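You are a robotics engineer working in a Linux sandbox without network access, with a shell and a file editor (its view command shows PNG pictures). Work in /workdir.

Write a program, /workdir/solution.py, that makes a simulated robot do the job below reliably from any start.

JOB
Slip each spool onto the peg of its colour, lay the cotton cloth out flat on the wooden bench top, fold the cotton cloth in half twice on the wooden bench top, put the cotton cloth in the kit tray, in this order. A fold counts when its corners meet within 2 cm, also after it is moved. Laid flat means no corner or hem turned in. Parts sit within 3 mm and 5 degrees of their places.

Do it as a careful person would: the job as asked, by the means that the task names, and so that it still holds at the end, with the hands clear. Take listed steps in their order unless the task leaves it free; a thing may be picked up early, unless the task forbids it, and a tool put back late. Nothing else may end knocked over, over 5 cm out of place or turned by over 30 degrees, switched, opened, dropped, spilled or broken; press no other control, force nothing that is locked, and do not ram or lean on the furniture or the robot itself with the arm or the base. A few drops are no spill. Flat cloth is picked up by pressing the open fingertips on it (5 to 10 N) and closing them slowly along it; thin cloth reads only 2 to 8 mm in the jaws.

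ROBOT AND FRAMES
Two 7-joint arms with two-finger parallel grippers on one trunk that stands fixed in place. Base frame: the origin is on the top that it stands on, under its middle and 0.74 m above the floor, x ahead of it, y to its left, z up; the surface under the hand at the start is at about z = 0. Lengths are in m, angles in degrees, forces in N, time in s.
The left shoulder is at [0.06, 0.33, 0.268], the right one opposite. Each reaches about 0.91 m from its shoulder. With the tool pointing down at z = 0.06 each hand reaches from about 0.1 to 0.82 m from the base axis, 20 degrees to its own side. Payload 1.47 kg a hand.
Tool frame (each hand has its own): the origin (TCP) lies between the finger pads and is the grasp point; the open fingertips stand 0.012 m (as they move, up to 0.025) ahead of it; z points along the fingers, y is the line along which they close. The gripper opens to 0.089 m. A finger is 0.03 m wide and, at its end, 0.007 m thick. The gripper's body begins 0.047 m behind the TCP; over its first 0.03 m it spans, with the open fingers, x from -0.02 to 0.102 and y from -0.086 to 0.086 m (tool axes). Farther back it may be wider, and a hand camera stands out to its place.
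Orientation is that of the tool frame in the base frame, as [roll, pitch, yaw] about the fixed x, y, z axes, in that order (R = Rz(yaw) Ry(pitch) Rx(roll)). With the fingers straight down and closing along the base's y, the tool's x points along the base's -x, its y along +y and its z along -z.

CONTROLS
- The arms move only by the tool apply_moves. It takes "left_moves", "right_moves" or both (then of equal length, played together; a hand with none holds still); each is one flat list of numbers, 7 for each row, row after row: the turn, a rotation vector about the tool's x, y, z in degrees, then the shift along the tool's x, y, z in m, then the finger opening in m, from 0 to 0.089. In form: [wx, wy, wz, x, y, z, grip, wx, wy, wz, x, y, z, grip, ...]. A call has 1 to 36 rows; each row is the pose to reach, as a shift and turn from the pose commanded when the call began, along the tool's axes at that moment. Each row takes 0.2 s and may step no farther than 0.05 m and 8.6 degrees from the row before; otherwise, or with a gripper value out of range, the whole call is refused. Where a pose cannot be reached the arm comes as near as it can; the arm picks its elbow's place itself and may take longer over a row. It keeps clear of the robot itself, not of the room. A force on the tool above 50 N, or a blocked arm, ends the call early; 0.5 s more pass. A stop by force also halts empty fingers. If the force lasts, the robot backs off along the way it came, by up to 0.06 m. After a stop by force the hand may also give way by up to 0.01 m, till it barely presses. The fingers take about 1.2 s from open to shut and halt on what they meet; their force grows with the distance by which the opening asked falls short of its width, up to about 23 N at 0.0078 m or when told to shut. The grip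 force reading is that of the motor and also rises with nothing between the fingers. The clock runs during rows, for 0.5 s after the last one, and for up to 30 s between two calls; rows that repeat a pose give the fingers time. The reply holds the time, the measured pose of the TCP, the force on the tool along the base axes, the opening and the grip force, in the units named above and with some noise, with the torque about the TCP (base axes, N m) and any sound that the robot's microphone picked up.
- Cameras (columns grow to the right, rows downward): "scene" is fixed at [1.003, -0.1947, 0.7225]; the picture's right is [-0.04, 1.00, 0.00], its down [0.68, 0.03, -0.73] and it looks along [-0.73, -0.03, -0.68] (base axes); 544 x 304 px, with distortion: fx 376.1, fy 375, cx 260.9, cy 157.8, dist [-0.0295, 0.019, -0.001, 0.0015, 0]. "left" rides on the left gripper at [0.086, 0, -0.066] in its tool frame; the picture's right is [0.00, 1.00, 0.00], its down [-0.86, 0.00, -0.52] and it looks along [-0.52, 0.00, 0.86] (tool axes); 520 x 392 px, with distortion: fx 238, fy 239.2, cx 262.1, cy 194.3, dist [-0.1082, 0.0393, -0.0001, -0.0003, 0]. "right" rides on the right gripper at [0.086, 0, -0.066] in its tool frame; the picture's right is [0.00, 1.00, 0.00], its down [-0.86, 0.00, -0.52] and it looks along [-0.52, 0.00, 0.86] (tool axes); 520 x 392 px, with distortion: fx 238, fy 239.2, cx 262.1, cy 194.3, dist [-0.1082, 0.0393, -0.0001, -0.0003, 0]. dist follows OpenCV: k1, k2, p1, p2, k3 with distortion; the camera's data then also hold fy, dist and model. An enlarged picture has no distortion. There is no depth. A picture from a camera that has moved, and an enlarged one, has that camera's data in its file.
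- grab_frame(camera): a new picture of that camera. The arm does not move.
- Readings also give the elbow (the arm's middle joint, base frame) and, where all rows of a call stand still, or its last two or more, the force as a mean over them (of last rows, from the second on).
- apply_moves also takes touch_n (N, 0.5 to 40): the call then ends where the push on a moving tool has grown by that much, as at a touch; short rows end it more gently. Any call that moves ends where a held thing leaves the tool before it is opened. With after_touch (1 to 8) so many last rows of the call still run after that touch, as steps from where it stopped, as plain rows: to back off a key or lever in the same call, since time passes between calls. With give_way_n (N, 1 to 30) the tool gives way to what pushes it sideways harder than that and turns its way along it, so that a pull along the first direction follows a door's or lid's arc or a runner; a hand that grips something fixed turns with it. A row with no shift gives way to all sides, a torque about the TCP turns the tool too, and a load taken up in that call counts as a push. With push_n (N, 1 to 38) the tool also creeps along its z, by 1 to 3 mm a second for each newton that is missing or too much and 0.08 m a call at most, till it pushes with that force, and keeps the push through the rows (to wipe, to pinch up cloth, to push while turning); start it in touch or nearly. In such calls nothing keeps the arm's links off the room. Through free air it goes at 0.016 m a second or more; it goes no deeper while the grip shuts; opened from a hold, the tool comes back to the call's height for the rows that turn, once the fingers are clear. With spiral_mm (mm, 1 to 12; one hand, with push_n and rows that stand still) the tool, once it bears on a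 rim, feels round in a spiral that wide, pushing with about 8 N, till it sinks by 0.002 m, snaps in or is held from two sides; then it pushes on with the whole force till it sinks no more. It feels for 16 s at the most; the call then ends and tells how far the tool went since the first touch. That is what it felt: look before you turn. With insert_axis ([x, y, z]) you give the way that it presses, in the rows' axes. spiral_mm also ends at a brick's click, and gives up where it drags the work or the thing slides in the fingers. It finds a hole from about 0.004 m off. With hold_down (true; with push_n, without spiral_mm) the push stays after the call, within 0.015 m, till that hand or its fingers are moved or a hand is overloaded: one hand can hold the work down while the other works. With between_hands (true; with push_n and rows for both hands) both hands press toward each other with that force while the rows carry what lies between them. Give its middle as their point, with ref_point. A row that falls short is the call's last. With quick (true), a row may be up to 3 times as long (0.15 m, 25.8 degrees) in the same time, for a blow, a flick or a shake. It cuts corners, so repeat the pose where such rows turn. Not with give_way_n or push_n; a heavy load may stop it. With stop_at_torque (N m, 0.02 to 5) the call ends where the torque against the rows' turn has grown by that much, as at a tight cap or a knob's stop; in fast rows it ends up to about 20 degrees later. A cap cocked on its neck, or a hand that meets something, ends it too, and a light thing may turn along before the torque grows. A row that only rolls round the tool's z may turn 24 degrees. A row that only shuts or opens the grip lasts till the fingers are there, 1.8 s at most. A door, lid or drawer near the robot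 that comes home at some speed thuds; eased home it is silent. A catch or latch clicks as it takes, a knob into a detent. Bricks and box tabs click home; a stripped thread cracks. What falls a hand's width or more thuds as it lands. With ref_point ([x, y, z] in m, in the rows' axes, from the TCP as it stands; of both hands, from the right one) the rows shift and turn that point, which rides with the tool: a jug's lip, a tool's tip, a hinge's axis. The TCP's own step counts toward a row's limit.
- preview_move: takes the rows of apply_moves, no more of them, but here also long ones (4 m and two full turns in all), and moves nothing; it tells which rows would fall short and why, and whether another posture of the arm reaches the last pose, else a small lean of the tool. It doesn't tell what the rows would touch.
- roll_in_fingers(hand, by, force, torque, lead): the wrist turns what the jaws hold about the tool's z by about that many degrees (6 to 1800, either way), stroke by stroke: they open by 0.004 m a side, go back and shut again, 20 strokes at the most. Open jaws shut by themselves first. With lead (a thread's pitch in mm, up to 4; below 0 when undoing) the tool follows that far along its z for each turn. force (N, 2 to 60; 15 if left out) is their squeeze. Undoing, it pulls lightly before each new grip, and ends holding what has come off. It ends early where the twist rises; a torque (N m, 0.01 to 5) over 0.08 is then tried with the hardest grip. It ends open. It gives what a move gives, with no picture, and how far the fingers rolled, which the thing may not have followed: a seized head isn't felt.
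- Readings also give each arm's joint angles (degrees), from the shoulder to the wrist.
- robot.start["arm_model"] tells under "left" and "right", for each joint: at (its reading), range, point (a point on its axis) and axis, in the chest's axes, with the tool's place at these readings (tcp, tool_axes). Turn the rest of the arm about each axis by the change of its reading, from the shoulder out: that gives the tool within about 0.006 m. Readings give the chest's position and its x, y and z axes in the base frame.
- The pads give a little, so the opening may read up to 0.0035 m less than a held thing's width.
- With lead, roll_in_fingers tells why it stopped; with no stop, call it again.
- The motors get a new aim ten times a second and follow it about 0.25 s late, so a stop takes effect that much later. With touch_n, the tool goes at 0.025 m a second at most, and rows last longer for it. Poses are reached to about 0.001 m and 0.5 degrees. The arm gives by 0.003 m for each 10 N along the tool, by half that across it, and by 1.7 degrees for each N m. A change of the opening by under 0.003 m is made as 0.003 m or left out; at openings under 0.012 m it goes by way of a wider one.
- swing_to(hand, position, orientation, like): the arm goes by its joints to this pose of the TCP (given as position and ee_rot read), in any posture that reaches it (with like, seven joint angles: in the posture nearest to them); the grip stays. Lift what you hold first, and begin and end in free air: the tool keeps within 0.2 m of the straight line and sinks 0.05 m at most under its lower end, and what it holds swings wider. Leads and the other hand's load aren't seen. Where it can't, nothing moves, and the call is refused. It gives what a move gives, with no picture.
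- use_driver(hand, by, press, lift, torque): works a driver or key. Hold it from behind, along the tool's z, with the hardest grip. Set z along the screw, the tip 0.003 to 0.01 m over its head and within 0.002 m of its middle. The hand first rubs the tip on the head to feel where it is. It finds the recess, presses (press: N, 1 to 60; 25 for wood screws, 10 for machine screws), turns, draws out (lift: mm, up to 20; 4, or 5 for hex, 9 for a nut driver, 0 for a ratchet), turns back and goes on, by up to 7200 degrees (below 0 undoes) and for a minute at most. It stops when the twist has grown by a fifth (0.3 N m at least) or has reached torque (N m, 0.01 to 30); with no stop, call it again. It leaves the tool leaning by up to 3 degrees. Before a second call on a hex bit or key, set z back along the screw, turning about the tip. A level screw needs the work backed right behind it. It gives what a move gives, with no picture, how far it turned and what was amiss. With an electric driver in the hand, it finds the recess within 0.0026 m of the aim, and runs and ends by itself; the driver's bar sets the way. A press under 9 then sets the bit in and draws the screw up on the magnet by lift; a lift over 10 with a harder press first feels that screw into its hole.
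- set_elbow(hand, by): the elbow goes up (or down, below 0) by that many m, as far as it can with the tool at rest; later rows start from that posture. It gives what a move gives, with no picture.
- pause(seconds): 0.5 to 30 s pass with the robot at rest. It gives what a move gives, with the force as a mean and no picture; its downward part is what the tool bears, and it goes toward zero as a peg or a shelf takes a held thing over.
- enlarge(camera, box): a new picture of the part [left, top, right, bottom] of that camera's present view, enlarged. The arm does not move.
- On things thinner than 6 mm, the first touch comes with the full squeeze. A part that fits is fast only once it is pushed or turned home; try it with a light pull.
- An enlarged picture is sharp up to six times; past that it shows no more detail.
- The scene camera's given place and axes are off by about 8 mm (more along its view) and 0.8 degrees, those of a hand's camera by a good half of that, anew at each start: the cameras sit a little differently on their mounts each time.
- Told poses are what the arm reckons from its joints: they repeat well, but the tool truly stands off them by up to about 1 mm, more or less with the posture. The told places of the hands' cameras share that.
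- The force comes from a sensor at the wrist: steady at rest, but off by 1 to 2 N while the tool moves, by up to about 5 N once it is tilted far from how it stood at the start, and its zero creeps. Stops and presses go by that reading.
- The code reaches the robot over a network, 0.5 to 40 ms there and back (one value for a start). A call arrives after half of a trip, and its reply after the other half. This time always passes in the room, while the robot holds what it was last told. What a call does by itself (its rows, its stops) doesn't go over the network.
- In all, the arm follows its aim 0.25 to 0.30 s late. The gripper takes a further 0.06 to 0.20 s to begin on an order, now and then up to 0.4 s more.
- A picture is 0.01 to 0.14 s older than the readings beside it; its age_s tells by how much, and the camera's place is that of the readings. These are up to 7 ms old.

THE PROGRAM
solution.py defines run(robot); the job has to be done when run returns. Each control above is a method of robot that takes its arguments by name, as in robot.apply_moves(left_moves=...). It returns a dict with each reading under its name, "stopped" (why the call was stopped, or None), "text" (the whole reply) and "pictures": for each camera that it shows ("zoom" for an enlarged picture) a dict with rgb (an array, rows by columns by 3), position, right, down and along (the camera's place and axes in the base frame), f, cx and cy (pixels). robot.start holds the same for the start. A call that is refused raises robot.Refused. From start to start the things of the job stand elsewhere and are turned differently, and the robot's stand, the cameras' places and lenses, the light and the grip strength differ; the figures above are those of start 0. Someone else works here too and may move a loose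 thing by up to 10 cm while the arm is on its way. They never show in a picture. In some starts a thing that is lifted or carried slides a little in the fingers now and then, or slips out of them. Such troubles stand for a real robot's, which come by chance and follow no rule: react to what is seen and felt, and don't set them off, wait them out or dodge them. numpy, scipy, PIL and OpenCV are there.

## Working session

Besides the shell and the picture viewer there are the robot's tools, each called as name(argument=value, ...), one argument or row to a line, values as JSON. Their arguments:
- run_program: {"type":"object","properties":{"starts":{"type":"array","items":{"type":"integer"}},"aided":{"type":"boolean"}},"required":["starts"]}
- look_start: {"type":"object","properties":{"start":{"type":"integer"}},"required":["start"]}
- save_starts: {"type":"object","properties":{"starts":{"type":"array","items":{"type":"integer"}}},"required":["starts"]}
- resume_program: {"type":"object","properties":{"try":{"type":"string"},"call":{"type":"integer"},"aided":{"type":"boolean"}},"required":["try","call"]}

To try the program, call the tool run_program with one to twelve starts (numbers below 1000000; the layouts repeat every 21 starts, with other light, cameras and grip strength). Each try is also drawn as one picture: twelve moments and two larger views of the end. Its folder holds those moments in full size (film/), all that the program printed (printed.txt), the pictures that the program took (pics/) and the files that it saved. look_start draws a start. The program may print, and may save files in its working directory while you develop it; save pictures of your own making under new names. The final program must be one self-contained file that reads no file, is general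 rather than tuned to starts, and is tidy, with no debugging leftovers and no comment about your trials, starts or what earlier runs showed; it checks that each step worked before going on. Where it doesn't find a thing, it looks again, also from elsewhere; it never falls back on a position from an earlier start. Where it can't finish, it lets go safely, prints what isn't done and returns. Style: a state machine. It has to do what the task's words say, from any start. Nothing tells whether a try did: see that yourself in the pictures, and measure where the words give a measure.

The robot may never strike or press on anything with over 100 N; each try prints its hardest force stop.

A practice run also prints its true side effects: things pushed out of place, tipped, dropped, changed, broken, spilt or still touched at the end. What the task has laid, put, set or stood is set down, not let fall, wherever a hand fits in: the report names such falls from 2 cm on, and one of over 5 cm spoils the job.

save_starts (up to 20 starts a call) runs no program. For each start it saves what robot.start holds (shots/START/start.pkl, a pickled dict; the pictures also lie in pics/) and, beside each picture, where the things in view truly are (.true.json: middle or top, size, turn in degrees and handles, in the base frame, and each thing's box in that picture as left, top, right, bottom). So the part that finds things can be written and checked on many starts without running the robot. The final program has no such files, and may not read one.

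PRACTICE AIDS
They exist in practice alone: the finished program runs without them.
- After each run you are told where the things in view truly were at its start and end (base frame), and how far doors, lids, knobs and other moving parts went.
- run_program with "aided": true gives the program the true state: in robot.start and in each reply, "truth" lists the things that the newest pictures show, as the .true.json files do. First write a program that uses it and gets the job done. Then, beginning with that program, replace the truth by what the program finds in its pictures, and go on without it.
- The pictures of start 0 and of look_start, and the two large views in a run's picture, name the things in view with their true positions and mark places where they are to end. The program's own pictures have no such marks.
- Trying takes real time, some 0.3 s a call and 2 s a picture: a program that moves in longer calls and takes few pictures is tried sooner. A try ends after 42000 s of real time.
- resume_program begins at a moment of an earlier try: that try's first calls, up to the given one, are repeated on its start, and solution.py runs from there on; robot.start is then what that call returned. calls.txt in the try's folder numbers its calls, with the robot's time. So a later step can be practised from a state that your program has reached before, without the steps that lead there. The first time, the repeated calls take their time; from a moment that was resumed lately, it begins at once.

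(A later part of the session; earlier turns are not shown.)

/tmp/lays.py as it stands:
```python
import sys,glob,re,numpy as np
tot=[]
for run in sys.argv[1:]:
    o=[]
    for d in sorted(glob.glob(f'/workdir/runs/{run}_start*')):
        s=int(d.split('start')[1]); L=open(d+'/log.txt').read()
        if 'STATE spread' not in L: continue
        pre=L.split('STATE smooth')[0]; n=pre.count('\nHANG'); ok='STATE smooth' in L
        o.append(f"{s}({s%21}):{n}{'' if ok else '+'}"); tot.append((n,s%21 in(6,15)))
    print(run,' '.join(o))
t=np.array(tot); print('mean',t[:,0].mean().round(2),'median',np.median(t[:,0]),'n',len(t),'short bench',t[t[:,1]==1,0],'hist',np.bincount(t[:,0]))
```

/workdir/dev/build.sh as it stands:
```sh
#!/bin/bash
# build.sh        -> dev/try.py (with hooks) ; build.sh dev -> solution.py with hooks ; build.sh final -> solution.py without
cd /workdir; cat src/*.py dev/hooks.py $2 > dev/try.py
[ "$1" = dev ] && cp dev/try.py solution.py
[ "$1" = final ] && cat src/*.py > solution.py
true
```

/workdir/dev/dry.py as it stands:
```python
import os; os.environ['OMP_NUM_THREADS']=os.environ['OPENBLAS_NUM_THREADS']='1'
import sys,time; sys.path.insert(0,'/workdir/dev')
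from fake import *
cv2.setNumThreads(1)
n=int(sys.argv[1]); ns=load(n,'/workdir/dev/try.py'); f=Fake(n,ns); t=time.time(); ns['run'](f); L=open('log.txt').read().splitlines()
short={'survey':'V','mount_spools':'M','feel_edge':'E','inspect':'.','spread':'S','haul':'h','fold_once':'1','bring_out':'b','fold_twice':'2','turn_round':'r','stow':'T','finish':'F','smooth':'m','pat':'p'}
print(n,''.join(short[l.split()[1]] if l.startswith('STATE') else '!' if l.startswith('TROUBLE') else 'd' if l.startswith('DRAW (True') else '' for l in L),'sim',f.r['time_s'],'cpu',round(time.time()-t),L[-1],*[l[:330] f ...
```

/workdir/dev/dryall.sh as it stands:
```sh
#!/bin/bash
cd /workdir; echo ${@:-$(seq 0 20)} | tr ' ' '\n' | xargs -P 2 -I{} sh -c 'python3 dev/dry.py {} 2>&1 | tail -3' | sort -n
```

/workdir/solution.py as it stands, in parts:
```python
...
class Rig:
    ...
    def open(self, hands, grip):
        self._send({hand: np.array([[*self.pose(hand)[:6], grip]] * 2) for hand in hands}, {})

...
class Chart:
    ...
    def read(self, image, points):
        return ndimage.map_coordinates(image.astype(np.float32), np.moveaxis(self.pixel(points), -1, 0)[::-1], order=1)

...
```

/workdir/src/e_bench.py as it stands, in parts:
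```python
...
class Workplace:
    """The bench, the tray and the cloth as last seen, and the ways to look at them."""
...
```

```bash
cd /workdir; cat > /tmp/dzl.py <<'E'
_sv=Workplace.survey
def _sv2(self,aside):
    _sv(self,aside); self.dazzled['right']=True
Workplace.survey=_sv2
E
dev/build.sh x /tmp/dzl.py; dev/dryall.sh 7 0 6 3; for s in 7 0; do grep -h "^SEEN" /tmp/start$s/log.txt | cut -c1-170; grep -c "l swing" /tmp/start$s/log.txt; done; dev/build.sh x; BUNCH=2 LAYS=2 dev/dryall.sh 6 15 0 1 3 5;  grep -h LAYPATH /tmp/start{6,15,0,1}/log.txt
```

```text
0 VMME.Sd.S.h.m.1.b.2.r.b.T.F sim 365.8 cpu 20 The job is done.
3 VMME.Sd.S.h.m.1.b.2.r.b.T.F sim 348.2 cpu 18 The job is done.
6 VMME.Sd.S.h.m.1.b.2.r.b.T.F sim 370.8 cpu 21 The job is done.
7 VMME.S.h.m.1.b.2.r.b.T.F sim 353.0 cpu 18 The job is done.
SEEN inspect0 area 0.153 cut 0 ('corners', [[412, -392], [206, -273], [164, -348], [367, -467]], 'sides', [87, 238, 85, 236], 'gaps', [2, 1, 24, 25]) -> spread
SEEN inspect0 area 0.908 cut 0 ('corners', [[641, -372], [641, -17], [319, -17], [319, -372]], 'sides', [322, 355, 323, 355], 'gaps', [1, 2, 2, 2]) -> haul
SEEN inspect0 area 0.994 cut 0 ('corners', [[604, -375], [604, -21], [250, -21], [250, -373]], 'sides', [354, 354, 355, 353], 'gaps', [2, 1, 1, 1]) -> smooth
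SEEN inspect0 area 0.998 cut 0 ('corners', [[604, -374], [604, -19], [250, -19], [250, -374]], 'sides', [354, 355, 354, 355], 'gaps', [1, 1, 1, 1]) -> fold_once
SEEN inspect1 area 0.497 cut 0 ('corners', [[608, -208], [608, -31], [254, -31], [254, -208]], 'sides', [354, 177, 355, 177], 'gaps', [1, 1, 1, 1]) -> bring_out
SEEN inspect1 area 0.486 cut 0 ('corners', [[641, -207], [641, -33], [291, -33], [291, -207]], 'sides', [350, 175, 350, 175], 'gaps', [1, 1, 1, 1]) -> fold_twice
SEEN inspect2 area 0.247 cut 0 ('corners', [[468, -208], [468, -31], [292, -31], [292, -208]], 'sides', [176, 177, 176, 177], 'gaps', [1, 1, 1, 1]) -> turn_round
SEEN inspect2 area 0.247 cut 0 ('corners', [[632, -186], [593, -14], [421, -54], [461, -225]], 'sides', [176, 177, 176, 176], 'gaps', [2, 1, 1, 2]) -> bring_out
SEEN inspect2 area 0.236 cut 0 ('corners', [[641, -203], [641, -26], [473, -27], [472, -203]], 'sides', [169, 176, 168, 176], 'gaps', [1, 1, 1, 2]) -> stow
SEEN inspect2 area 0.247 cut 0 ('corners', [[385, 74], [504, 205], [372, 323], [255, 192]], 'sides', [176, 177, 177, 176], 'gaps', [2, 1, 1, 1]) -> finish
21
SEEN inspect0 area 0.117 cut 0 ('corners', [[267, -711], [175, -555], [103, -598], [187, -755]], 'sides', [91, 181, 83, 179], 'gaps', [2, 1, 21, 27]) -> spread
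SEEN inspect0 area 0.207 cut 0 ('corners', [[286, -611], [338, -336], [239, -317], [186, -588]], 'sides', [103, 280, 100, 276], 'gaps', [1, 1, 37, 37]) -> spread
SEEN inspect0 area 0.908 cut 0 ('corners', [[640, -553], [640, -198], [318, -198], [317, -553]], 'sides', [323, 355, 322, 355], 'gaps', [1, 1, 1, 1]) -> haul
SEEN inspect0 area 0.998 cut 0 ('corners', [[604, -555], [604, -200], [250, -200], [250, -555]], 'sides', [354, 355, 354, 355], 'gaps', [1, 2, 0, 1]) -> smooth
SEEN inspect0 area 0.998 cut 0 ('corners', [[604, -554], [604, -199], [250, -199], [250, -554]], 'sides', [354, 355, 354, 355], 'gaps', [1, 1, 1, 1]) -> fold_once
SEEN inspect1 area 0.498 cut 0 ('corners', [[607, -373], [607, -196], [253, -196], [253, -373]], 'sides', [354, 177, 354, 177], 'gaps', [1, 1, 1, 1]) -> bring_out
SEEN inspect1 area 0.487 cut 0 ('corners', [[640, -373], [640, -198], [290, -198], [290, -373]], 'sides', [350, 175, 350, 175], 'gaps', [1, 1, 1, 1]) -> fold_twice
SEEN inspect2 area 0.247 cut 0 ('corners', [[467, -373], [467, -196], [291, -196], [291, -373]], 'sides', [176, 177, 176, 177], 'gaps', [1, 1, 1, 1]) -> turn_round
SEEN inspect2 area 0.247 cut 0 ('corners', [[632, -351], [592, -179], [420, -219], [460, -390]], 'sides', [176, 176, 176, 176], 'gaps', [1, 1, 1, 2]) -> bring_out
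SEEN inspect2 area 0.235 cut 0 ('corners', [[640, -368], [640, -192], [471, -192], [471, -368]], 'sides', [169, 176, 169, 176], 'gaps', [1, 1, 1, 2]) -> stow
SEEN inspect2 area 0.246 cut 0 ('corners', [[509, -50], [552, 121], [381, 163], [338, -8]], 'sides', [176, 176, 176, 176], 'gaps', [1, 1, 1, 1]) -> finish
21
0 VMME.Sd.S.h.S.h.m.1.b.2.r.b.T.F sim 411.0 cpu 21 The job is done.
1 VMME.S.S.h.m.1.b.2.r.b.T.F sim 360.9 cpu 18 The job is done.
3 VMME.Sd.S.h.S.h.m.1.b.2.r.b.T.F sim 402.8 cpu 19 The job is done.
5 VMME.Sd.S.h.S.h.m.1.b.2.r.b.T.F sim 416.4 cpu 24 The job is done.
6 VMME.Sd.S.h.S.h.m.1.b.2.r.b.T.F sim 417.2 cpu 23 The job is done.
15 VMME.S.S.h.m.1.b.2.r.b.T.F sim 384.3 cpu 22 The job is done.
LAYPATH [[238, 340], [583, 32]] {'left': [90.0, -5.0, 6.0], 'right': [-90.0, -27.0, -14.0]}
LAYPATH [[238, 340], [583, 32]] {'left': [90.0, -5.0, 6.0], 'right': [90.0, -27.0, -14.0]}
LAYPATH [[201, 240], [491, 32]] {'left': [90.0, -1.0, 2.0], 'right': [90.0, -38.0, -13.0]}
LAYPATH [[239, 340], [584, 32]] {'left': [90.0, 0.0, 0.0], 'right': [90.0, -33.0, -9.0]}
LAYPATH [[288, 340], [633, 32]] {'left': [90.0, 0.0, 0.0], 'right': [90.0, -4.0, 4.0]}
LAYPATH [[288, 340], [633, 32]] {'left': [90.0, 0.0, 0.0], 'right': [90.0, -4.0, 4.0]}
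LAYPATH [[251, 240], [541, 32]] {'left': [-90.0, -5.0, 6.0], 'right': [90.0, -23.0, -13.0]}
LAYPATH [[289, 340], [634, 32]] {'left': [90.0, -16.0, 15.0], 'right': [90.0, -34.0, -16.0]}
```

```bash
cd /workdir; printf "MAX_REAL = 2400\nSTOP_AT = () if START == 175 else ('smooth',)\n" > /tmp/x2.py; dev/build.sh dev /tmp/x2.py; python3 -c "import ast;ast.parse(open('solution.py').read())"
```

```text
(no output)
```

run_program(
  starts=[174,141,111,132,162,183,150,171,152,143,177,175],
  aided=true,
)

```text
start 174: the program ran to its end; ended at 355 s after 184 calls; force stops 0; side effects: none; picture: runs/053_start174/film.png
truly, at the start (base frame, m): twine spool middle [0.376, 0.237, 0.027], turned 150.0 degrees; twine spool middle [0.416, 0.329, 0.027], turned 150.0 degrees; twine spool middle [0.268, 0.31, 0.027], turned 150.0 degrees; twine spool middle [0.339, 0.385, 0.027], turned 150.0 degrees; cotton cloth middle [0.23, -0.342, 0.025], its own corners [[0.204, -0.465, 0.001], [0.276, -0.387, 0.001], [0.287, -0.361, 0.003], [0.178, -0.259, 0.001]], 24% lying open; wooden bench top top [0.167, 0.18, 0.0], turned 90.0 degrees; kit tray top [0.352, 0.318, 0.006], turned -30.0 degrees; kit tray middle [0.368, 0.345, 0.025], turned -30.0 degrees
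truly, at the end (base frame, m): twine spool middle [0.358, 0.496, 0.027], turned -166.0 degrees; twine spool middle [0.41, 0.465, 0.027], turned 171.0 degrees; twine spool middle [0.461, 0.434, 0.027], turned 172.0 degrees; twine spool middle [0.511, 0.402, 0.027], turned 147.0 degrees; cotton cloth middle [0.377, -0.054, 0.001], its own corners [[0.203, 0.127, 0.001], [0.557, 0.112, 0.001], [0.552, -0.233, 0.001], [0.203, -0.22, 0.012]], 99% lying open; wooden bench top top [0.167, 0.18, 0.0], turned 90.0 degrees; kit tray top [0.353, 0.314, 0.006], turned -31.0 degrees; kit tray middle [0.369, 0.341, 0.025], turned -31.0 degrees

start 141: the program ran to its end; ended at 223 s after 134 calls; force stops 0; side effects: none; picture: runs/053_start141/film.png
truly, at the start (base frame, m): twine spool middle [0.415, 0.229, 0.027], turned -158.0 degrees; twine spool middle [0.369, 0.318, 0.027], turned -158.0 degrees; twine spool middle [0.291, 0.19, 0.027], turned -158.0 degrees; twine spool middle [0.277, 0.292, 0.027], turned -158.0 degrees; cotton cloth middle [0.278, -0.383, 0.021], its own corners [[0.177, -0.444, 0.001], [0.288, -0.44, 0.003], [0.342, -0.483, 0.012], [0.278, -0.264, 0.001]], 23% lying open; wooden bench top top [0.167, 0.13, 0.0], turned 90.0 degrees; kit tray top [0.338, 0.261, 0.006], turned 22.0 degrees; kit tray middle [0.326, 0.29, 0.025], turned 22.0 degrees
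truly, at the end (base frame, m): twine spool middle [0.198, 0.374, 0.027], turned -123.0 degrees; twine spool middle [0.253, 0.395, 0.027], turned -137.0 degrees; twine spool middle [0.309, 0.417, 0.027], turned -108.0 degrees; twine spool middle [0.365, 0.439, 0.027], turned -128.0 degrees; cotton cloth middle [0.373, -0.127, 0.001], its own corners [[0.551, 0.055, 0.001], [0.552, -0.302, 0.001], [0.199, -0.307, 0.001], [0.204, 0.032, 0.015]], 100% lying open; wooden bench top top [0.167, 0.13, 0.0], turned 90.0 degrees; kit tray top [0.339, 0.259, 0.006], turned 22.0 degrees; kit tray middle [0.327, 0.288, 0.025], turned 22.0 degrees

start 111: the program ran to its end; ended at 591 s after 326 calls; force stops 0; side effects: none; picture: runs/053_start111/film.png
truly, at the start (base frame, m): twine spool middle [0.376, 0.237, 0.027], turned 150.0 degrees; twine spool middle [0.416, 0.329, 0.027], turned 150.0 degrees; twine spool middle [0.268, 0.31, 0.027], turned 150.0 degrees; twine spool middle [0.339, 0.385, 0.027], turned 150.0 degrees; cotton cloth middle [0.23, -0.342, 0.025], its own corners [[0.204, -0.465, 0.001], [0.276, -0.387, 0.001], [0.287, -0.361, 0.003], [0.178, -0.259, 0.001]], 24% lying open; wooden bench top top [0.168, 0.18, 0.0], turned 90.0 degrees; kit tray top [0.353, 0.318, 0.006], turned -30.0 degrees; kit tray middle [0.368, 0.345, 0.025], turned -30.0 degrees
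truly, at the end (base frame, m): twine spool middle [0.352, 0.497, 0.027], turned -163.0 degrees; twine spool middle [0.405, 0.468, 0.027], turned 173.0 degrees; twine spool middle [0.456, 0.438, 0.027], turned 172.0 degrees; twine spool middle [0.509, 0.408, 0.027], turned 146.0 degrees; cotton cloth middle [0.376, -0.07, 0.001], its own corners [[0.55, -0.245, 0.004], [0.54, 0.09, 0.01], [0.201, 0.108, 0.002], [0.201, -0.245, 0.001]], 98% lying open; wooden bench top top [0.168, 0.18, 0.0], turned 90.0 degrees; kit tray top [0.352, 0.316, 0.006], turned -30.0 degrees; kit tray middle [0.367, 0.343, 0.025], turned -30.0 degrees

start 132: the program ran to its end; ended at 254 s after 143 calls; force stops 0; side effects: none; picture: runs/053_start132/film.png
truly, at the start (base frame, m): twine spool middle [0.376, 0.237, 0.027], turned 150.0 degrees; twine spool middle [0.416, 0.329, 0.027], turned 150.0 degrees; twine spool middle [0.268, 0.31, 0.027], turned 150.0 degrees; twine spool middle [0.339, 0.385, 0.027], turned 150.0 degrees; cotton cloth middle [0.23, -0.342, 0.025], its own corners [[0.204, -0.465, 0.001], [0.276, -0.387, 0.001], [0.287, -0.361, 0.003], [0.178, -0.259, 0.001]], 24% lying open; wooden bench top top [0.168, 0.18, 0.0], turned 90.0 degrees; kit tray top [0.353, 0.318, 0.006], turned -30.0 degrees; kit tray middle [0.368, 0.345, 0.025], turned -30.0 degrees
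truly, at the end (base frame, m): twine spool middle [0.356, 0.5, 0.027], turned -164.0 degrees; twine spool middle [0.408, 0.47, 0.027], turned 173.0 degrees; twine spool middle [0.46, 0.44, 0.027], turned 172.0 degrees; twine spool middle [0.512, 0.41, 0.027], turned 148.0 degrees; cotton cloth middle [0.378, -0.058, 0.001], its own corners [[0.554, -0.236, 0.004], [0.549, 0.108, 0.012], [0.201, 0.122, 0.001], [0.2, -0.228, 0.001]], 99% lying open; wooden bench top top [0.168, 0.18, 0.0], turned 90.0 degrees; kit tray top [0.354, 0.318, 0.006], turned -30.0 degrees; kit tray middle [0.37, 0.345, 0.025], turned -30.0 degrees

start 162: the program ran to its end; ended at 208 s after 125 calls; force stops 0; side effects: none; picture: runs/053_start162/film.png
truly, at the start (base frame, m): twine spool middle [0.415, 0.229, 0.027], turned -158.0 degrees; twine spool middle [0.369, 0.318, 0.027], turned -158.0 degrees; twine spool middle [0.291, 0.19, 0.027], turned -158.0 degrees; twine spool middle [0.277, 0.292, 0.027], turned -158.0 degrees; cotton cloth middle [0.278, -0.383, 0.021], its own corners [[0.177, -0.444, 0.001], [0.288, -0.44, 0.003], [0.342, -0.483, 0.012], [0.278, -0.264, 0.001]], 23% lying open; kit tray top [0.338, 0.261, 0.006], turned 22.0 degrees; kit tray middle [0.326, 0.29, 0.025], turned 22.0 degrees
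truly, at the end (base frame, m): twine spool middle [0.196, 0.377, 0.027], turned -123.0 degrees; twine spool middle [0.251, 0.399, 0.027], turned -137.0 degrees; twine spool middle [0.307, 0.421, 0.027], turned -107.0 degrees; twine spool middle [0.363, 0.443, 0.027], turned -128.0 degrees; cotton cloth middle [0.377, -0.136, 0.001], its own corners [[0.558, 0.042, 0.001], [0.551, -0.313, 0.001], [0.198, -0.309, 0.001], [0.202, 0.035, 0.007]], 100% lying open; wooden bench top top [0.168, 0.13, 0.0], turned 90.0 degrees; kit tray top [0.338, 0.262, 0.006], turned 22.0 degrees; kit tray middle [0.326, 0.291, 0.025], turned 22.0 degrees

start 183: the program ran to its end; ended at 220 s after 127 calls; force stops 0; side effects: none; picture: runs/053_start183/film.png
truly, at the start (base frame, m): twine spool middle [0.415, 0.229, 0.027], turned -158.0 degrees; twine spool middle [0.369, 0.318, 0.027], turned -158.0 degrees; twine spool middle [0.291, 0.19, 0.027], turned -158.0 degrees; twine spool middle [0.277, 0.292, 0.027], turned -158.0 degrees; cotton cloth middle [0.278, -0.383, 0.021], its own corners [[0.177, -0.444, 0.001], [0.288, -0.44, 0.003], [0.342, -0.483, 0.012], [0.278, -0.264, 0.001]], 23% lying open; wooden bench top top [0.168, 0.13, 0.0], turned 90.0 degrees; kit tray top [0.338, 0.261, 0.006], turned 22.0 degrees; kit tray middle [0.326, 0.29, 0.025], turned 22.0 degrees
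truly, at the end (base frame, m): twine spool middle [0.199, 0.372, 0.027], turned -123.0 degrees; twine spool middle [0.253, 0.394, 0.027], turned -137.0 degrees; twine spool middle [0.31, 0.416, 0.027], turned -108.0 degrees; twine spool middle [0.366, 0.439, 0.027], turned -127.0 degrees; cotton cloth middle [0.378, -0.12, 0.001], its own corners [[0.55, 0.065, 0.001], [0.562, -0.291, 0.001], [0.208, -0.301, 0.001], [0.206, 0.036, 0.012]], 100% lying open; wooden bench top top [0.168, 0.13, 0.0], turned 90.0 degrees; kit tray top [0.34, 0.258, 0.006], turned 22.0 degrees; kit tray middle [0.328, 0.287, 0.025], turned 22.0 degrees

start 150: the program ran to its end; ended at 368 s after 197 calls; force stops 0; side effects: none; picture: runs/053_start150/film.png
truly, at the start (base frame, m): twine spool middle [0.243, 0.301, 0.027], turned 67.0 degrees; twine spool middle [0.339, 0.271, 0.027], turned 67.0 degrees; twine spool middle [0.303, 0.417, 0.027], turned 67.0 degrees; twine spool middle [0.385, 0.355, 0.027], turned 67.0 degrees; cotton cloth middle [0.315, -0.363, 0.024], its own corners [[0.258, -0.474, 0.001], [0.327, -0.406, 0.024], [0.368, -0.386, 0.001], [0.221, -0.314, 0.001]], 21% lying open; wooden bench top top [0.218, 0.18, 0.0], turned 90.0 degrees; kit tray top [0.32, 0.333, 0.006], turned -113.0 degrees; kit tray middle [0.349, 0.321, 0.025], turned -113.0 degrees
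truly, at the end (base frame, m): twine spool middle [0.501, 0.348, 0.027], turned 78.0 degrees; twine spool middle [0.477, 0.293, 0.027], turned 72.0 degrees; twine spool middle [0.452, 0.238, 0.027], turned 33.0 degrees; twine spool middle [0.427, 0.184, 0.027], turned 42.0 degrees; cotton cloth middle [0.429, -0.071, 0.001], its own corners [[0.606, -0.248, 0.001], [0.595, 0.093, 0.014], [0.252, 0.107, 0.001], [0.25, -0.246, 0.001]], 100% lying open; wooden bench top top [0.218, 0.18, 0.0], turned 90.0 degrees; kit tray top [0.319, 0.331, 0.006], turned -114.0 degrees; kit tray middle [0.348, 0.318, 0.025], turned -114.0 degrees

start 171: the program ran to its end; ended at 253 s after 154 calls; force stops 0; side effects: none; picture: runs/053_start171/film.png
truly, at the start (base frame, m): twine spool middle [0.243, 0.301, 0.027], turned 67.0 degrees; twine spool middle [0.339, 0.271, 0.027], turned 67.0 degrees; twine spool middle [0.303, 0.417, 0.027], turned 67.0 degrees; twine spool middle [0.385, 0.354, 0.027], turned 67.0 degrees; cotton cloth middle [0.315, -0.363, 0.024], its own corners [[0.258, -0.474, 0.001], [0.327, -0.406, 0.024], [0.368, -0.386, 0.001], [0.221, -0.314, 0.001]], 21% lying open; wooden bench top top [0.218, 0.18, 0.0], turned 90.0 degrees; kit tray top [0.32, 0.333, 0.006], turned -113.0 degrees; kit tray middle [0.349, 0.321, 0.025], turned -113.0 degrees
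truly, at the end (base frame, m): twine spool middle [0.502, 0.351, 0.027], turned 78.0 degrees; twine spool middle [0.479, 0.297, 0.027], turned 73.0 degrees; twine spool middle [0.454, 0.242, 0.027], turned 34.0 degrees; twine spool middle [0.432, 0.186, 0.027], turned 42.0 degrees; cotton cloth middle [0.429, -0.076, 0.001], its own corners [[0.252, -0.249, 0.001], [0.25, 0.096, 0.001], [0.606, 0.103, 0.003], [0.606, -0.248, 0.001]], 100% lying open; wooden bench top top [0.218, 0.18, 0.0], turned 90.0 degrees; kit tray top [0.321, 0.332, 0.006], turned -113.0 degrees; kit tray middle [0.35, 0.32, 0.025], turned -113.0 degrees

start 152: the program ran to its end; ended at 354 s after 191 calls; force stops 0; side effects: none; picture: runs/053_start152/film.png
truly, at the start (base frame, m): twine spool middle [0.446, 0.281, 0.027], turned -173.0 degrees; twine spool middle [0.423, 0.378, 0.027], turned -173.0 degrees; twine spool middle [0.316, 0.273, 0.027], turned -173.0 degrees; twine spool middle [0.328, 0.376, 0.027], turned -173.0 degrees; cotton cloth middle [0.253, -0.3, 0.022], its own corners [[0.219, -0.426, 0.018], [0.294, -0.336, 0.008], [0.326, -0.326, 0.008], [0.195, -0.239, 0.001]], 23% lying open; wooden bench top top [0.218, 0.23, 0.0], turned 90.0 degrees; kit tray top [0.379, 0.331, 0.006], turned 7.0 degrees; kit tray middle [0.375, 0.362, 0.025], turned 7.0 degrees
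truly, at the end (base frame, m): twine spool middle [0.272, 0.475, 0.027], turned -131.0 degrees; twine spool middle [0.332, 0.483, 0.027], turned -151.0 degrees; twine spool middle [0.391, 0.49, 0.027], turned -136.0 degrees; twine spool middle [0.451, 0.497, 0.027], turned -158.0 degrees; cotton cloth middle [0.425, -0.064, 0.001], its own corners [[0.251, 0.109, 0.001], [0.253, -0.239, 0.005], [0.602, -0.241, 0.006], [0.604, 0.113, 0.001]], 100% lying open; wooden bench top top [0.218, 0.23, 0.0], turned 90.0 degrees; kit tray top [0.381, 0.329, 0.006], turned 7.0 degrees; kit tray middle [0.377, 0.36, 0.025], turned 7.0 degrees

start 143: the program ran to its end; ended at 379 s after 292 calls; force stops 0; side effects: none; picture: runs/053_start143/film.png
truly, at the start (base frame, m): twine spool middle [0.265, 0.216, 0.027], turned 93.0 degrees; twine spool middle [0.364, 0.23, 0.027], turned 93.0 degrees; twine spool middle [0.269, 0.346, 0.027], turned 93.0 degrees; twine spool middle [0.37, 0.326, 0.027], turned 93.0 degrees; cotton cloth middle [0.297, -0.401, 0.023], its own corners [[0.195, -0.486, 0.018], [0.284, -0.458, 0.036], [0.349, -0.481, 0.003], [0.255, -0.304, 0.001]], 23% lying open; wooden bench top top [0.218, 0.13, 0.0], turned 90.0 degrees; kit tray top [0.321, 0.279, 0.006], turned -88.0 degrees; kit tray middle [0.352, 0.28, 0.025], turned -88.0 degrees
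truly, at the end (base frame, m): twine spool middle [0.476, 0.374, 0.027], turned 128.0 degrees; twine spool middle [0.477, 0.315, 0.027], turned 108.0 degrees; twine spool middle [0.393, 0.209, 0.027], turned 86.0 degrees; twine spool middle [0.481, 0.234, 0.023], turned 99.0 degrees; cotton cloth middle [0.297, -0.401, 0.023], its own corners [[0.195, -0.486, 0.018], [0.284, -0.458, 0.036], [0.349, -0.481, 0.003], [0.255, -0.304, 0.001]], 23% lying open; wooden bench top top [0.218, 0.13, 0.0], turned 90.0 degrees; kit tray top [0.321, 0.278, 0.006], turned -88.0 degrees; kit tray middle [0.352, 0.28, 0.025], turned -88.0 degrees

start 177: the program ran to its end; ended at 272 s after 156 calls; force stops 0; side effects: none; picture: runs/053_start177/film.png
truly, at the start (base frame, m): twine spool middle [0.312, 0.392, 0.027], turned 31.0 degrees; twine spool middle [0.373, 0.311, 0.027], turned 31.0 degrees; twine spool middle [0.428, 0.451, 0.027], turned 31.0 degrees; twine spool middle [0.459, 0.352, 0.027], turned 31.0 degrees; cotton cloth middle [0.263, -0.359, 0.02], its own corners [[0.218, -0.48, 0.011], [0.309, -0.404, 0.001], [0.345, -0.399, 0.018], [0.201, -0.288, 0.001]], 28% lying open; wooden bench top top [0.218, 0.18, 0.0], turned 90.0 degrees; kit tray top [0.394, 0.373, 0.006], turned -149.0 degrees; kit tray middle [0.41, 0.346, 0.025], turned -149.0 degrees
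truly, at the end (base frame, m): twine spool middle [0.556, 0.284, 0.027], turned 12.0 degrees; twine spool middle [0.505, 0.252, 0.027], turned 25.0 degrees; twine spool middle [0.454, 0.221, 0.027], turned -1.0 degrees; twine spool middle [0.403, 0.19, 0.027], turned 6.0 degrees; cotton cloth middle [0.419, -0.086, 0.001], its own corners [[0.604, 0.081, 0.001], [0.585, -0.273, 0.001], [0.262, -0.252, 0.001], [0.249, 0.093, 0.008]], 99% lying open; wooden bench top top [0.218, 0.18, 0.0], turned 90.0 degrees; kit tray top [0.396, 0.372, 0.006], turned -148.0 degrees; kit tray middle [0.412, 0.345, 0.025], turned -148.0 degrees

start 175: the program ran to its end; ended at 138 s after 87 calls; force stops 0; side effects: none; picture: runs/053_start175/film.png
truly, at the start (base frame, m): twine spool middle [0.463, 0.205, 0.027], turned -132.0 degrees; twine spool middle [0.382, 0.264, 0.027], turned -132.0 degrees; twine spool middle [0.369, 0.114, 0.027], turned -132.0 degrees; twine spool middle [0.311, 0.2, 0.027], turned -132.0 degrees; cotton cloth middle [0.285, -0.361, 0.022], its own corners [[0.199, -0.453, 0.001], [0.303, -0.394, 0.001], [0.412, -0.392, 0.008], [0.206, -0.273, 0.001]], 29% lying open; wooden bench top top [0.218, 0.13, 0.0], turned 90.0 degrees; kit tray top [0.38, 0.199, 0.006], turned 48.0 degrees; kit tray middle [0.356, 0.22, 0.025], turned 48.0 degrees
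truly, at the end (base frame, m): twine spool middle [0.202, 0.236, 0.027], turned -142.0 degrees; twine spool middle [0.242, 0.282, 0.027], turned -135.0 degrees; twine spool middle [0.282, 0.326, 0.027], turned -98.0 degrees; twine spool middle [0.323, 0.371, 0.027], turned -96.0 degrees; cotton cloth middle [0.286, -0.36, 0.021], its own corners [[0.199, -0.453, 0.001], [0.303, -0.394, 0.001], [0.415, -0.391, 0.001], [0.206, -0.273, 0.001]], 30% lying open; wooden bench top top [0.218, 0.13, 0.0], turned 90.0 degrees; kit tray top [0.38, 0.198, 0.006], turned 48.0 degrees; kit tray middle [0.357, 0.219, 0.025], turned 48.0 degrees
```

```bash
cd /workdir; python3 dev/seq.py 053; python3 /tmp/lays.py 053; sed -n '/feel_edge/,$p' runs/053_start175/log.txt | cut -c1-250 | head -50; grep SURVEY runs/053_start175/log.txt
```

```text
111 M M [71:0.24] L0(#1:1.3 H0.13,342) [89:0.47] L180(#0:2.8 H0.28,306) [104:0.52] h [118:0.92] h [133:0.93] L180(#0:3.7 H0.31,334) [151:0.75] h [165:0.98] L0(#0:1.5 H0.32,318) [184:0.83] h [198:0.99] L0(#0:1.4 H0.32,320) [216:0.82] h [230:0.98] L0(#0:1.5 H0.31,331) [248:0.83] h [262:0.99] L0(#0:1.4 H0.32,328) [280:0.81] h [294:0.98] L0(#0:1.3 H0.31,341) [312:0.82] h [326:0.98] sm t 590.5 real 1256 

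132 M M [72:0.24] L0(#1:1.3 H0.12,340) [90:0.45] L180(#0:2.5 H0.26,301) [109:0.7] L180(#0:2.5 H0.28,307) [128:0.7] h [143:0.99] sm t 253.8 real 540 

141 M M [79:0.23] L0(#0:0.9 H0.24,274) [100:0.7] L180(#0:3.6 H0.28,328) [120:0.79] h [134:1.0] sm t 222.8 real 463 

143 M !<stopped in row 1 (left hand): the held thing > M !<stopped in row 6 (left hand): the held thing > M !<the spool does not go onto its peg> M !<the spool does not go onto its peg> M !<the spool does not go onto its peg> M !<the spool does not go onto its peg> M !<the spool does not go onto its peg> M !<the spool does not go onto its peg> M !<the spool does not go onto its peg> M !<the spool does not go onto its peg> M !<the spool does not go onto its peg> M !<the spool does not go onto its peg> t 350.8 real 479 

150 M M [78:0.21] d(0.11) [88:0.28] L0(#0:1.2 H0.15,283) [107:0.38] L180(#0:1.9 H0.28,164) [127:0.36] L0(#0:2.3 H0.27,251) [146:0.74] L0(#0:2.6 H0.20,307) [164:0.69] L180(#0:2.5 H0.27,313) [182:0.71] h [196:1.0] sm t 367.4 real 923 

152 M M [80:0.23] L180(#1:1.0 H0.16,209) [101:0.23] h [114:0.28] L0(fresh0:1.6 H0.14,291) [135:0.46] L180(#2:2.1 H0.29,265) [157:0.81] L180(#0:3.7 H0.29,303) [177:0.79] h [191:1.0] sm t 354.3 real 825 

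162 M M [73:0.23] L0(#0:0.9 H0.27,283) [92:0.75] L180(#0:3.7 H0.29,330) [110:0.74] h [125:1.0] sm t 208.3 real 418 

171 M M [74:0.21] d(0.11) [84:0.28] L0(fresh1:1.6 H0.15,280) [103:0.44] L180(#0:2.6 H0.27,286) [122:0.74] L180(#0:3.6 H0.29,330) [140:0.71] h [154:1.0] sm t 253.3 real 566 

174 M M [76:0.24] L0(#1:1.3 H0.09,348) [95:0.4] L180(#0:1.5 H0.21,209) [114:0.49] L180(#0:2.6 H0.27,240) [133:0.65] L0(#0:2.0 H0.27,272) [152:0.83] L180(#0:2.5 H0.27,330) [170:0.82] h [184:0.99] sm t 355.2 real 829 

175 M M !<the bench reaches further than expected> !<the bench reaches further than expected> !<the bench reaches further than expected> !<the bench reaches further than expected> !<the bench reaches further than expected> !<the bench reaches further than expected> t 133.0 real 194 

177 M M [74:0.28] d(0.0) [88:0.46] L180(#0:2.0 H0.29,295) [108:0.66] h [123:0.9] L0(#0:3.8 H0.28,328) [141:0.81] h [156:0.99] sm t 271.4 real 510 

183 M M [76:0.23] L0(#0:0.8 H0.27,288) [95:0.77] L180(#0:3.4 H0.31,327) [113:0.77] h [127:1.0] sm t 220.3 real 434 

053 111(6):8 132(6):3 141(15):2 150(3):5 152(5):4 162(15):2 171(3):3 174(6):5 177(9):2 183(15):2
mean 3.6 median 3.0 n 10 short bench [8 3 2 2 5 2] hist [0 0 4 2 1 2 0 0 1]
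STATE feel_edge t 101.9 real 153
  [68] t=103.5 l swing p=[0.4783, 0.3669, 0.27] o=[-175, 0, 0] F=[-0.1, -0.2, -0.2] w=0.0887 gf=0.0 j=[-5, -11, 0, 121, 0, 70, 0]  
  [69] t=104.9 r swing p=[0.3845, -0.3, 0.1603] o=[-180, 6, 0] F=[-0.4, 0.0, 0.1] w=0.0887 gf=0.1 j=[5, -28, 0, 157, -1, 45, 6]  
  [70] t=106.5 r p=[0.3842, -0.3001, 0.0855] o=[-180, 6, 0] F=[-0.3, -0.1, 0.1] w=0.0 gf=13.7 j=[5, -16, 0, 162, -1, 28, 6]  
  [71] t=109.8 r p=[0.3847, -0.3, 0.0261] o=[180, 6, 0] F=[-0.4, 0.0, 0.9] w=0.0 gf=22.1 j=[4, -2, 1, 163, -2, 13, 8] touch_n=4 STOP stopped in row 12 (right hand): the force on the tool changed by as much as was asked; the commanded pose now 
TROUBLE the bench reaches further than expected ['feel_edge:1987', 'feel_front:1073'] lwall-87
TRUE trouble call 71 [[199, -453, 1], [303, -394, 1], [414, -390, 7], [206, -273, 1]] open 0.3 top 0.077 spread [120, 239]
feel_edge: the bench reaches further than expected
  [72] t=111.0 r p=[0.3837, -0.2999, 0.1299] o=[180, 6, 0] F=[-0.1, 0.1, 0.5] w=0.0 gf=21.5 j=[5, -24, 1, 160, -1, 39, 6]  
STATE feel_edge t 111.0 real 173
  [73] t=111.9 r p=[0.4201, -0.3003, 0.0856] o=[-180, 6, 0] F=[-0.2, -0.2, 0.4] w=0.0 gf=21.9 j=[5, -9, 0, 155, 0, 28, 5]  
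  [74] t=115.2 r p=[0.4192, -0.2996, 0.0262] o=[180, 6, 0] F=[-0.4, -0.3, 1.5] w=0.0 gf=21.3 j=[5, 3, 0, 156, -2, 15, 7] touch_n=4 STOP stopped in row 12 (right hand): the force on the tool changed by as much as was asked; the commanded pose now 
TROUBLE the bench reaches further than expected ['feel_edge:1987', 'feel_front:1073'] lwall-87
TRUE trouble call 74 [[199, -453, 1], [303, -394, 1], [415, -391, 3], [206, -273, 1]] open 0.3 top 0.077 spread [120, 240]
feel_edge: the bench reaches further than expected
  [75] t=116.4 r p=[0.4181, -0.2997, 0.1303] o=[180, 6, 0] F=[-0.2, 0.0, 0.1] w=0.0 gf=21.6 j=[5, -17, 0, 153, -1, 37, 6]  
STATE feel_edge t 116.4 real 180
  [76] t=117.4 r p=[0.4551, -0.3004, 0.0854] o=[180, 6, 0] F=[-0.2, -0.1, 0.3] w=0.0 gf=21.2 j=[5, -3, 0, 148, -1, 28, 5]  
  [77] t=120.7 r p=[0.4553, -0.2993, 0.0252] o=[180, 6, 0] F=[-0.8, 0.1, 1.2] w=0.0 gf=21.9 j=[5, 8, 0, 150, -2, 16, 6] touch_n=4 STOP stopped in row 12 (right hand): the force on the tool changed by as much as was asked; the commanded pose now 
TROUBLE the bench reaches further than expected ['feel_edge:1987', 'feel_front:1073'] lwall-87
TRUE trouble call 77 [[199, -453, 1], [303, -394, 1], [415, -391, 1], [206, -273, 1]] open 0.3 top 0.077 spread [120, 240]
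feel_edge: the bench reaches further than expected
  [78] t=121.9 r p=[0.4542, -0.2996, 0.1298] o=[180, 6, 0] F=[-0.1, 0.1, -0.1] w=0.0 gf=21.4 j=[4, -9, 0, 146, -1, 37, 6]  
STATE feel_edge t 121.9 real 184
  [79] t=122.9 r p=[0.4894, -0.2996, 0.0853] o=[-180, 6, 0] F=[-0.5, 0.3, -0.1] w=0.0 gf=21.0 j=[4, 3, 0, 142, 0, 29, 4]  
  [80] t=126.3 r p=[0.4887, -0.3, 0.0255] o=[180, 6, 0] F=[-0.7, -0.3, 0.9] w=0.0 gf=22.2 j=[4, 13, 0, 143, 0, 18, 4] touch_n=4 STOP stopped in row 12 (right hand): the force on the tool changed by as much as was asked; the commanded pose now 
TROUBLE the bench reaches further than expected ['feel_edge:1987', 'feel_front:1073'] lwall-87
TRUE trouble call 80 [[199, -453, 1], [303, -394, 1], [415, -391, 1], [206, -273, 1]] open 0.3 top 0.077 spread [120, 240]
feel_edge: the bench reaches further than expected
  [81] t=127.5 r p=[0.4889, -0.2994, 0.1299] o=[180, 6, 0] F=[-0.3, 0.1, 0.2] w=0.0 gf=21.4 j=[4, -3, 0, 140, -1, 37, 5]  
STATE feel_edge t 127.5 real 189
  [82] t=128.4 r p=[0.5248, -0.3001, 0.0852] o=[180, 6, 0] F=[-0.3, -0.1, 0.0] w=0.0 gf=21.4 j=[4, 9, 0, 134, -1, 31, 4]  
  [83] t=131.8 r p=[0.5248, -0.2995, 0.0253] o=[-180, 6, 0] F=[-0.8, 0.0, 1.3] w=0.0 gf=21.4 j=[4, 18, 0, 135, -1, 22, 5] touch_n=4 STOP stopped in row 12 (right hand): the force on the tool changed by as much as was asked; the commanded pose now 
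TROUBLE the bench reaches further than expected ['feel_edge:1987', 'feel_front:1073'] lwall-87
TRUE trouble call 83 [[199, -453, 1], [303, -394, 1], [415, -391, 1], [206, -273, 1]] open 0.3 top 0.077 spread [120, 240]
feel_edge: the bench reaches further than expected
  [84] t=133.0 r p=[0.524, -0.2998, 0.1303] o=[-180, 6, 0] F=[-0.1, -0.3, 0.0] w=0.0 gf=21.7 j=[4, 3, 0, 132, 0, 39, 4]  
STATE feel_edge t 133.0 real 194
  [85] t=134.0 r p=[0.5601, -0.3002, 0.0855] o=[180, 6, 0] F=[-0.3, 0.0, 0.2] w=0.0 gf=21.3 j=[4, 14, 0, 126, 0, 33, 4]  
  [86] t=137.3 r p=[0.5593, -0.3001, 0.0254] o=[-180, 6, 0] F=[-0.2, 0.1, 0.9] w=0.0 gf=22.0 j=[4, 22, 0, 128, 0, 24, 4] touch_n=4 STOP stopped in row 12 (right hand): the force on the tool changed by as much as was asked; the commanded pose now 
TROUBLE the bench reaches further than expected ['feel_edge:1987', 'feel_front:1073'] lwall-87
TRUE trouble call 86 [[199, -453, 1], [303, -394, 1], [415, -391, 1], [206, -273, 1]] open 0.3 top 0.077 spread [120, 240]
feel_edge: the bench reaches further than expected
  [87] t=138.5 r p=[0.5586, -0.3001, 0.1295] o=[180, 6, 0] F=[-0.6, -0.3, 0.1] w=0.0 gf=21.3 j=[4, 9, 0, 125, -1, 40, 4]  
Not done: cloth laid quite flat, cloth folded twice, cloth in the tray
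SURVEY front 347 right -563 tray [353, 213] cloth [288, -339] {'left': ([1, -5, 5], [0.4, 0.06, -0.42]), 'right': ([4, 1, -3], [-0.22, 0.14, -0.29])}
```

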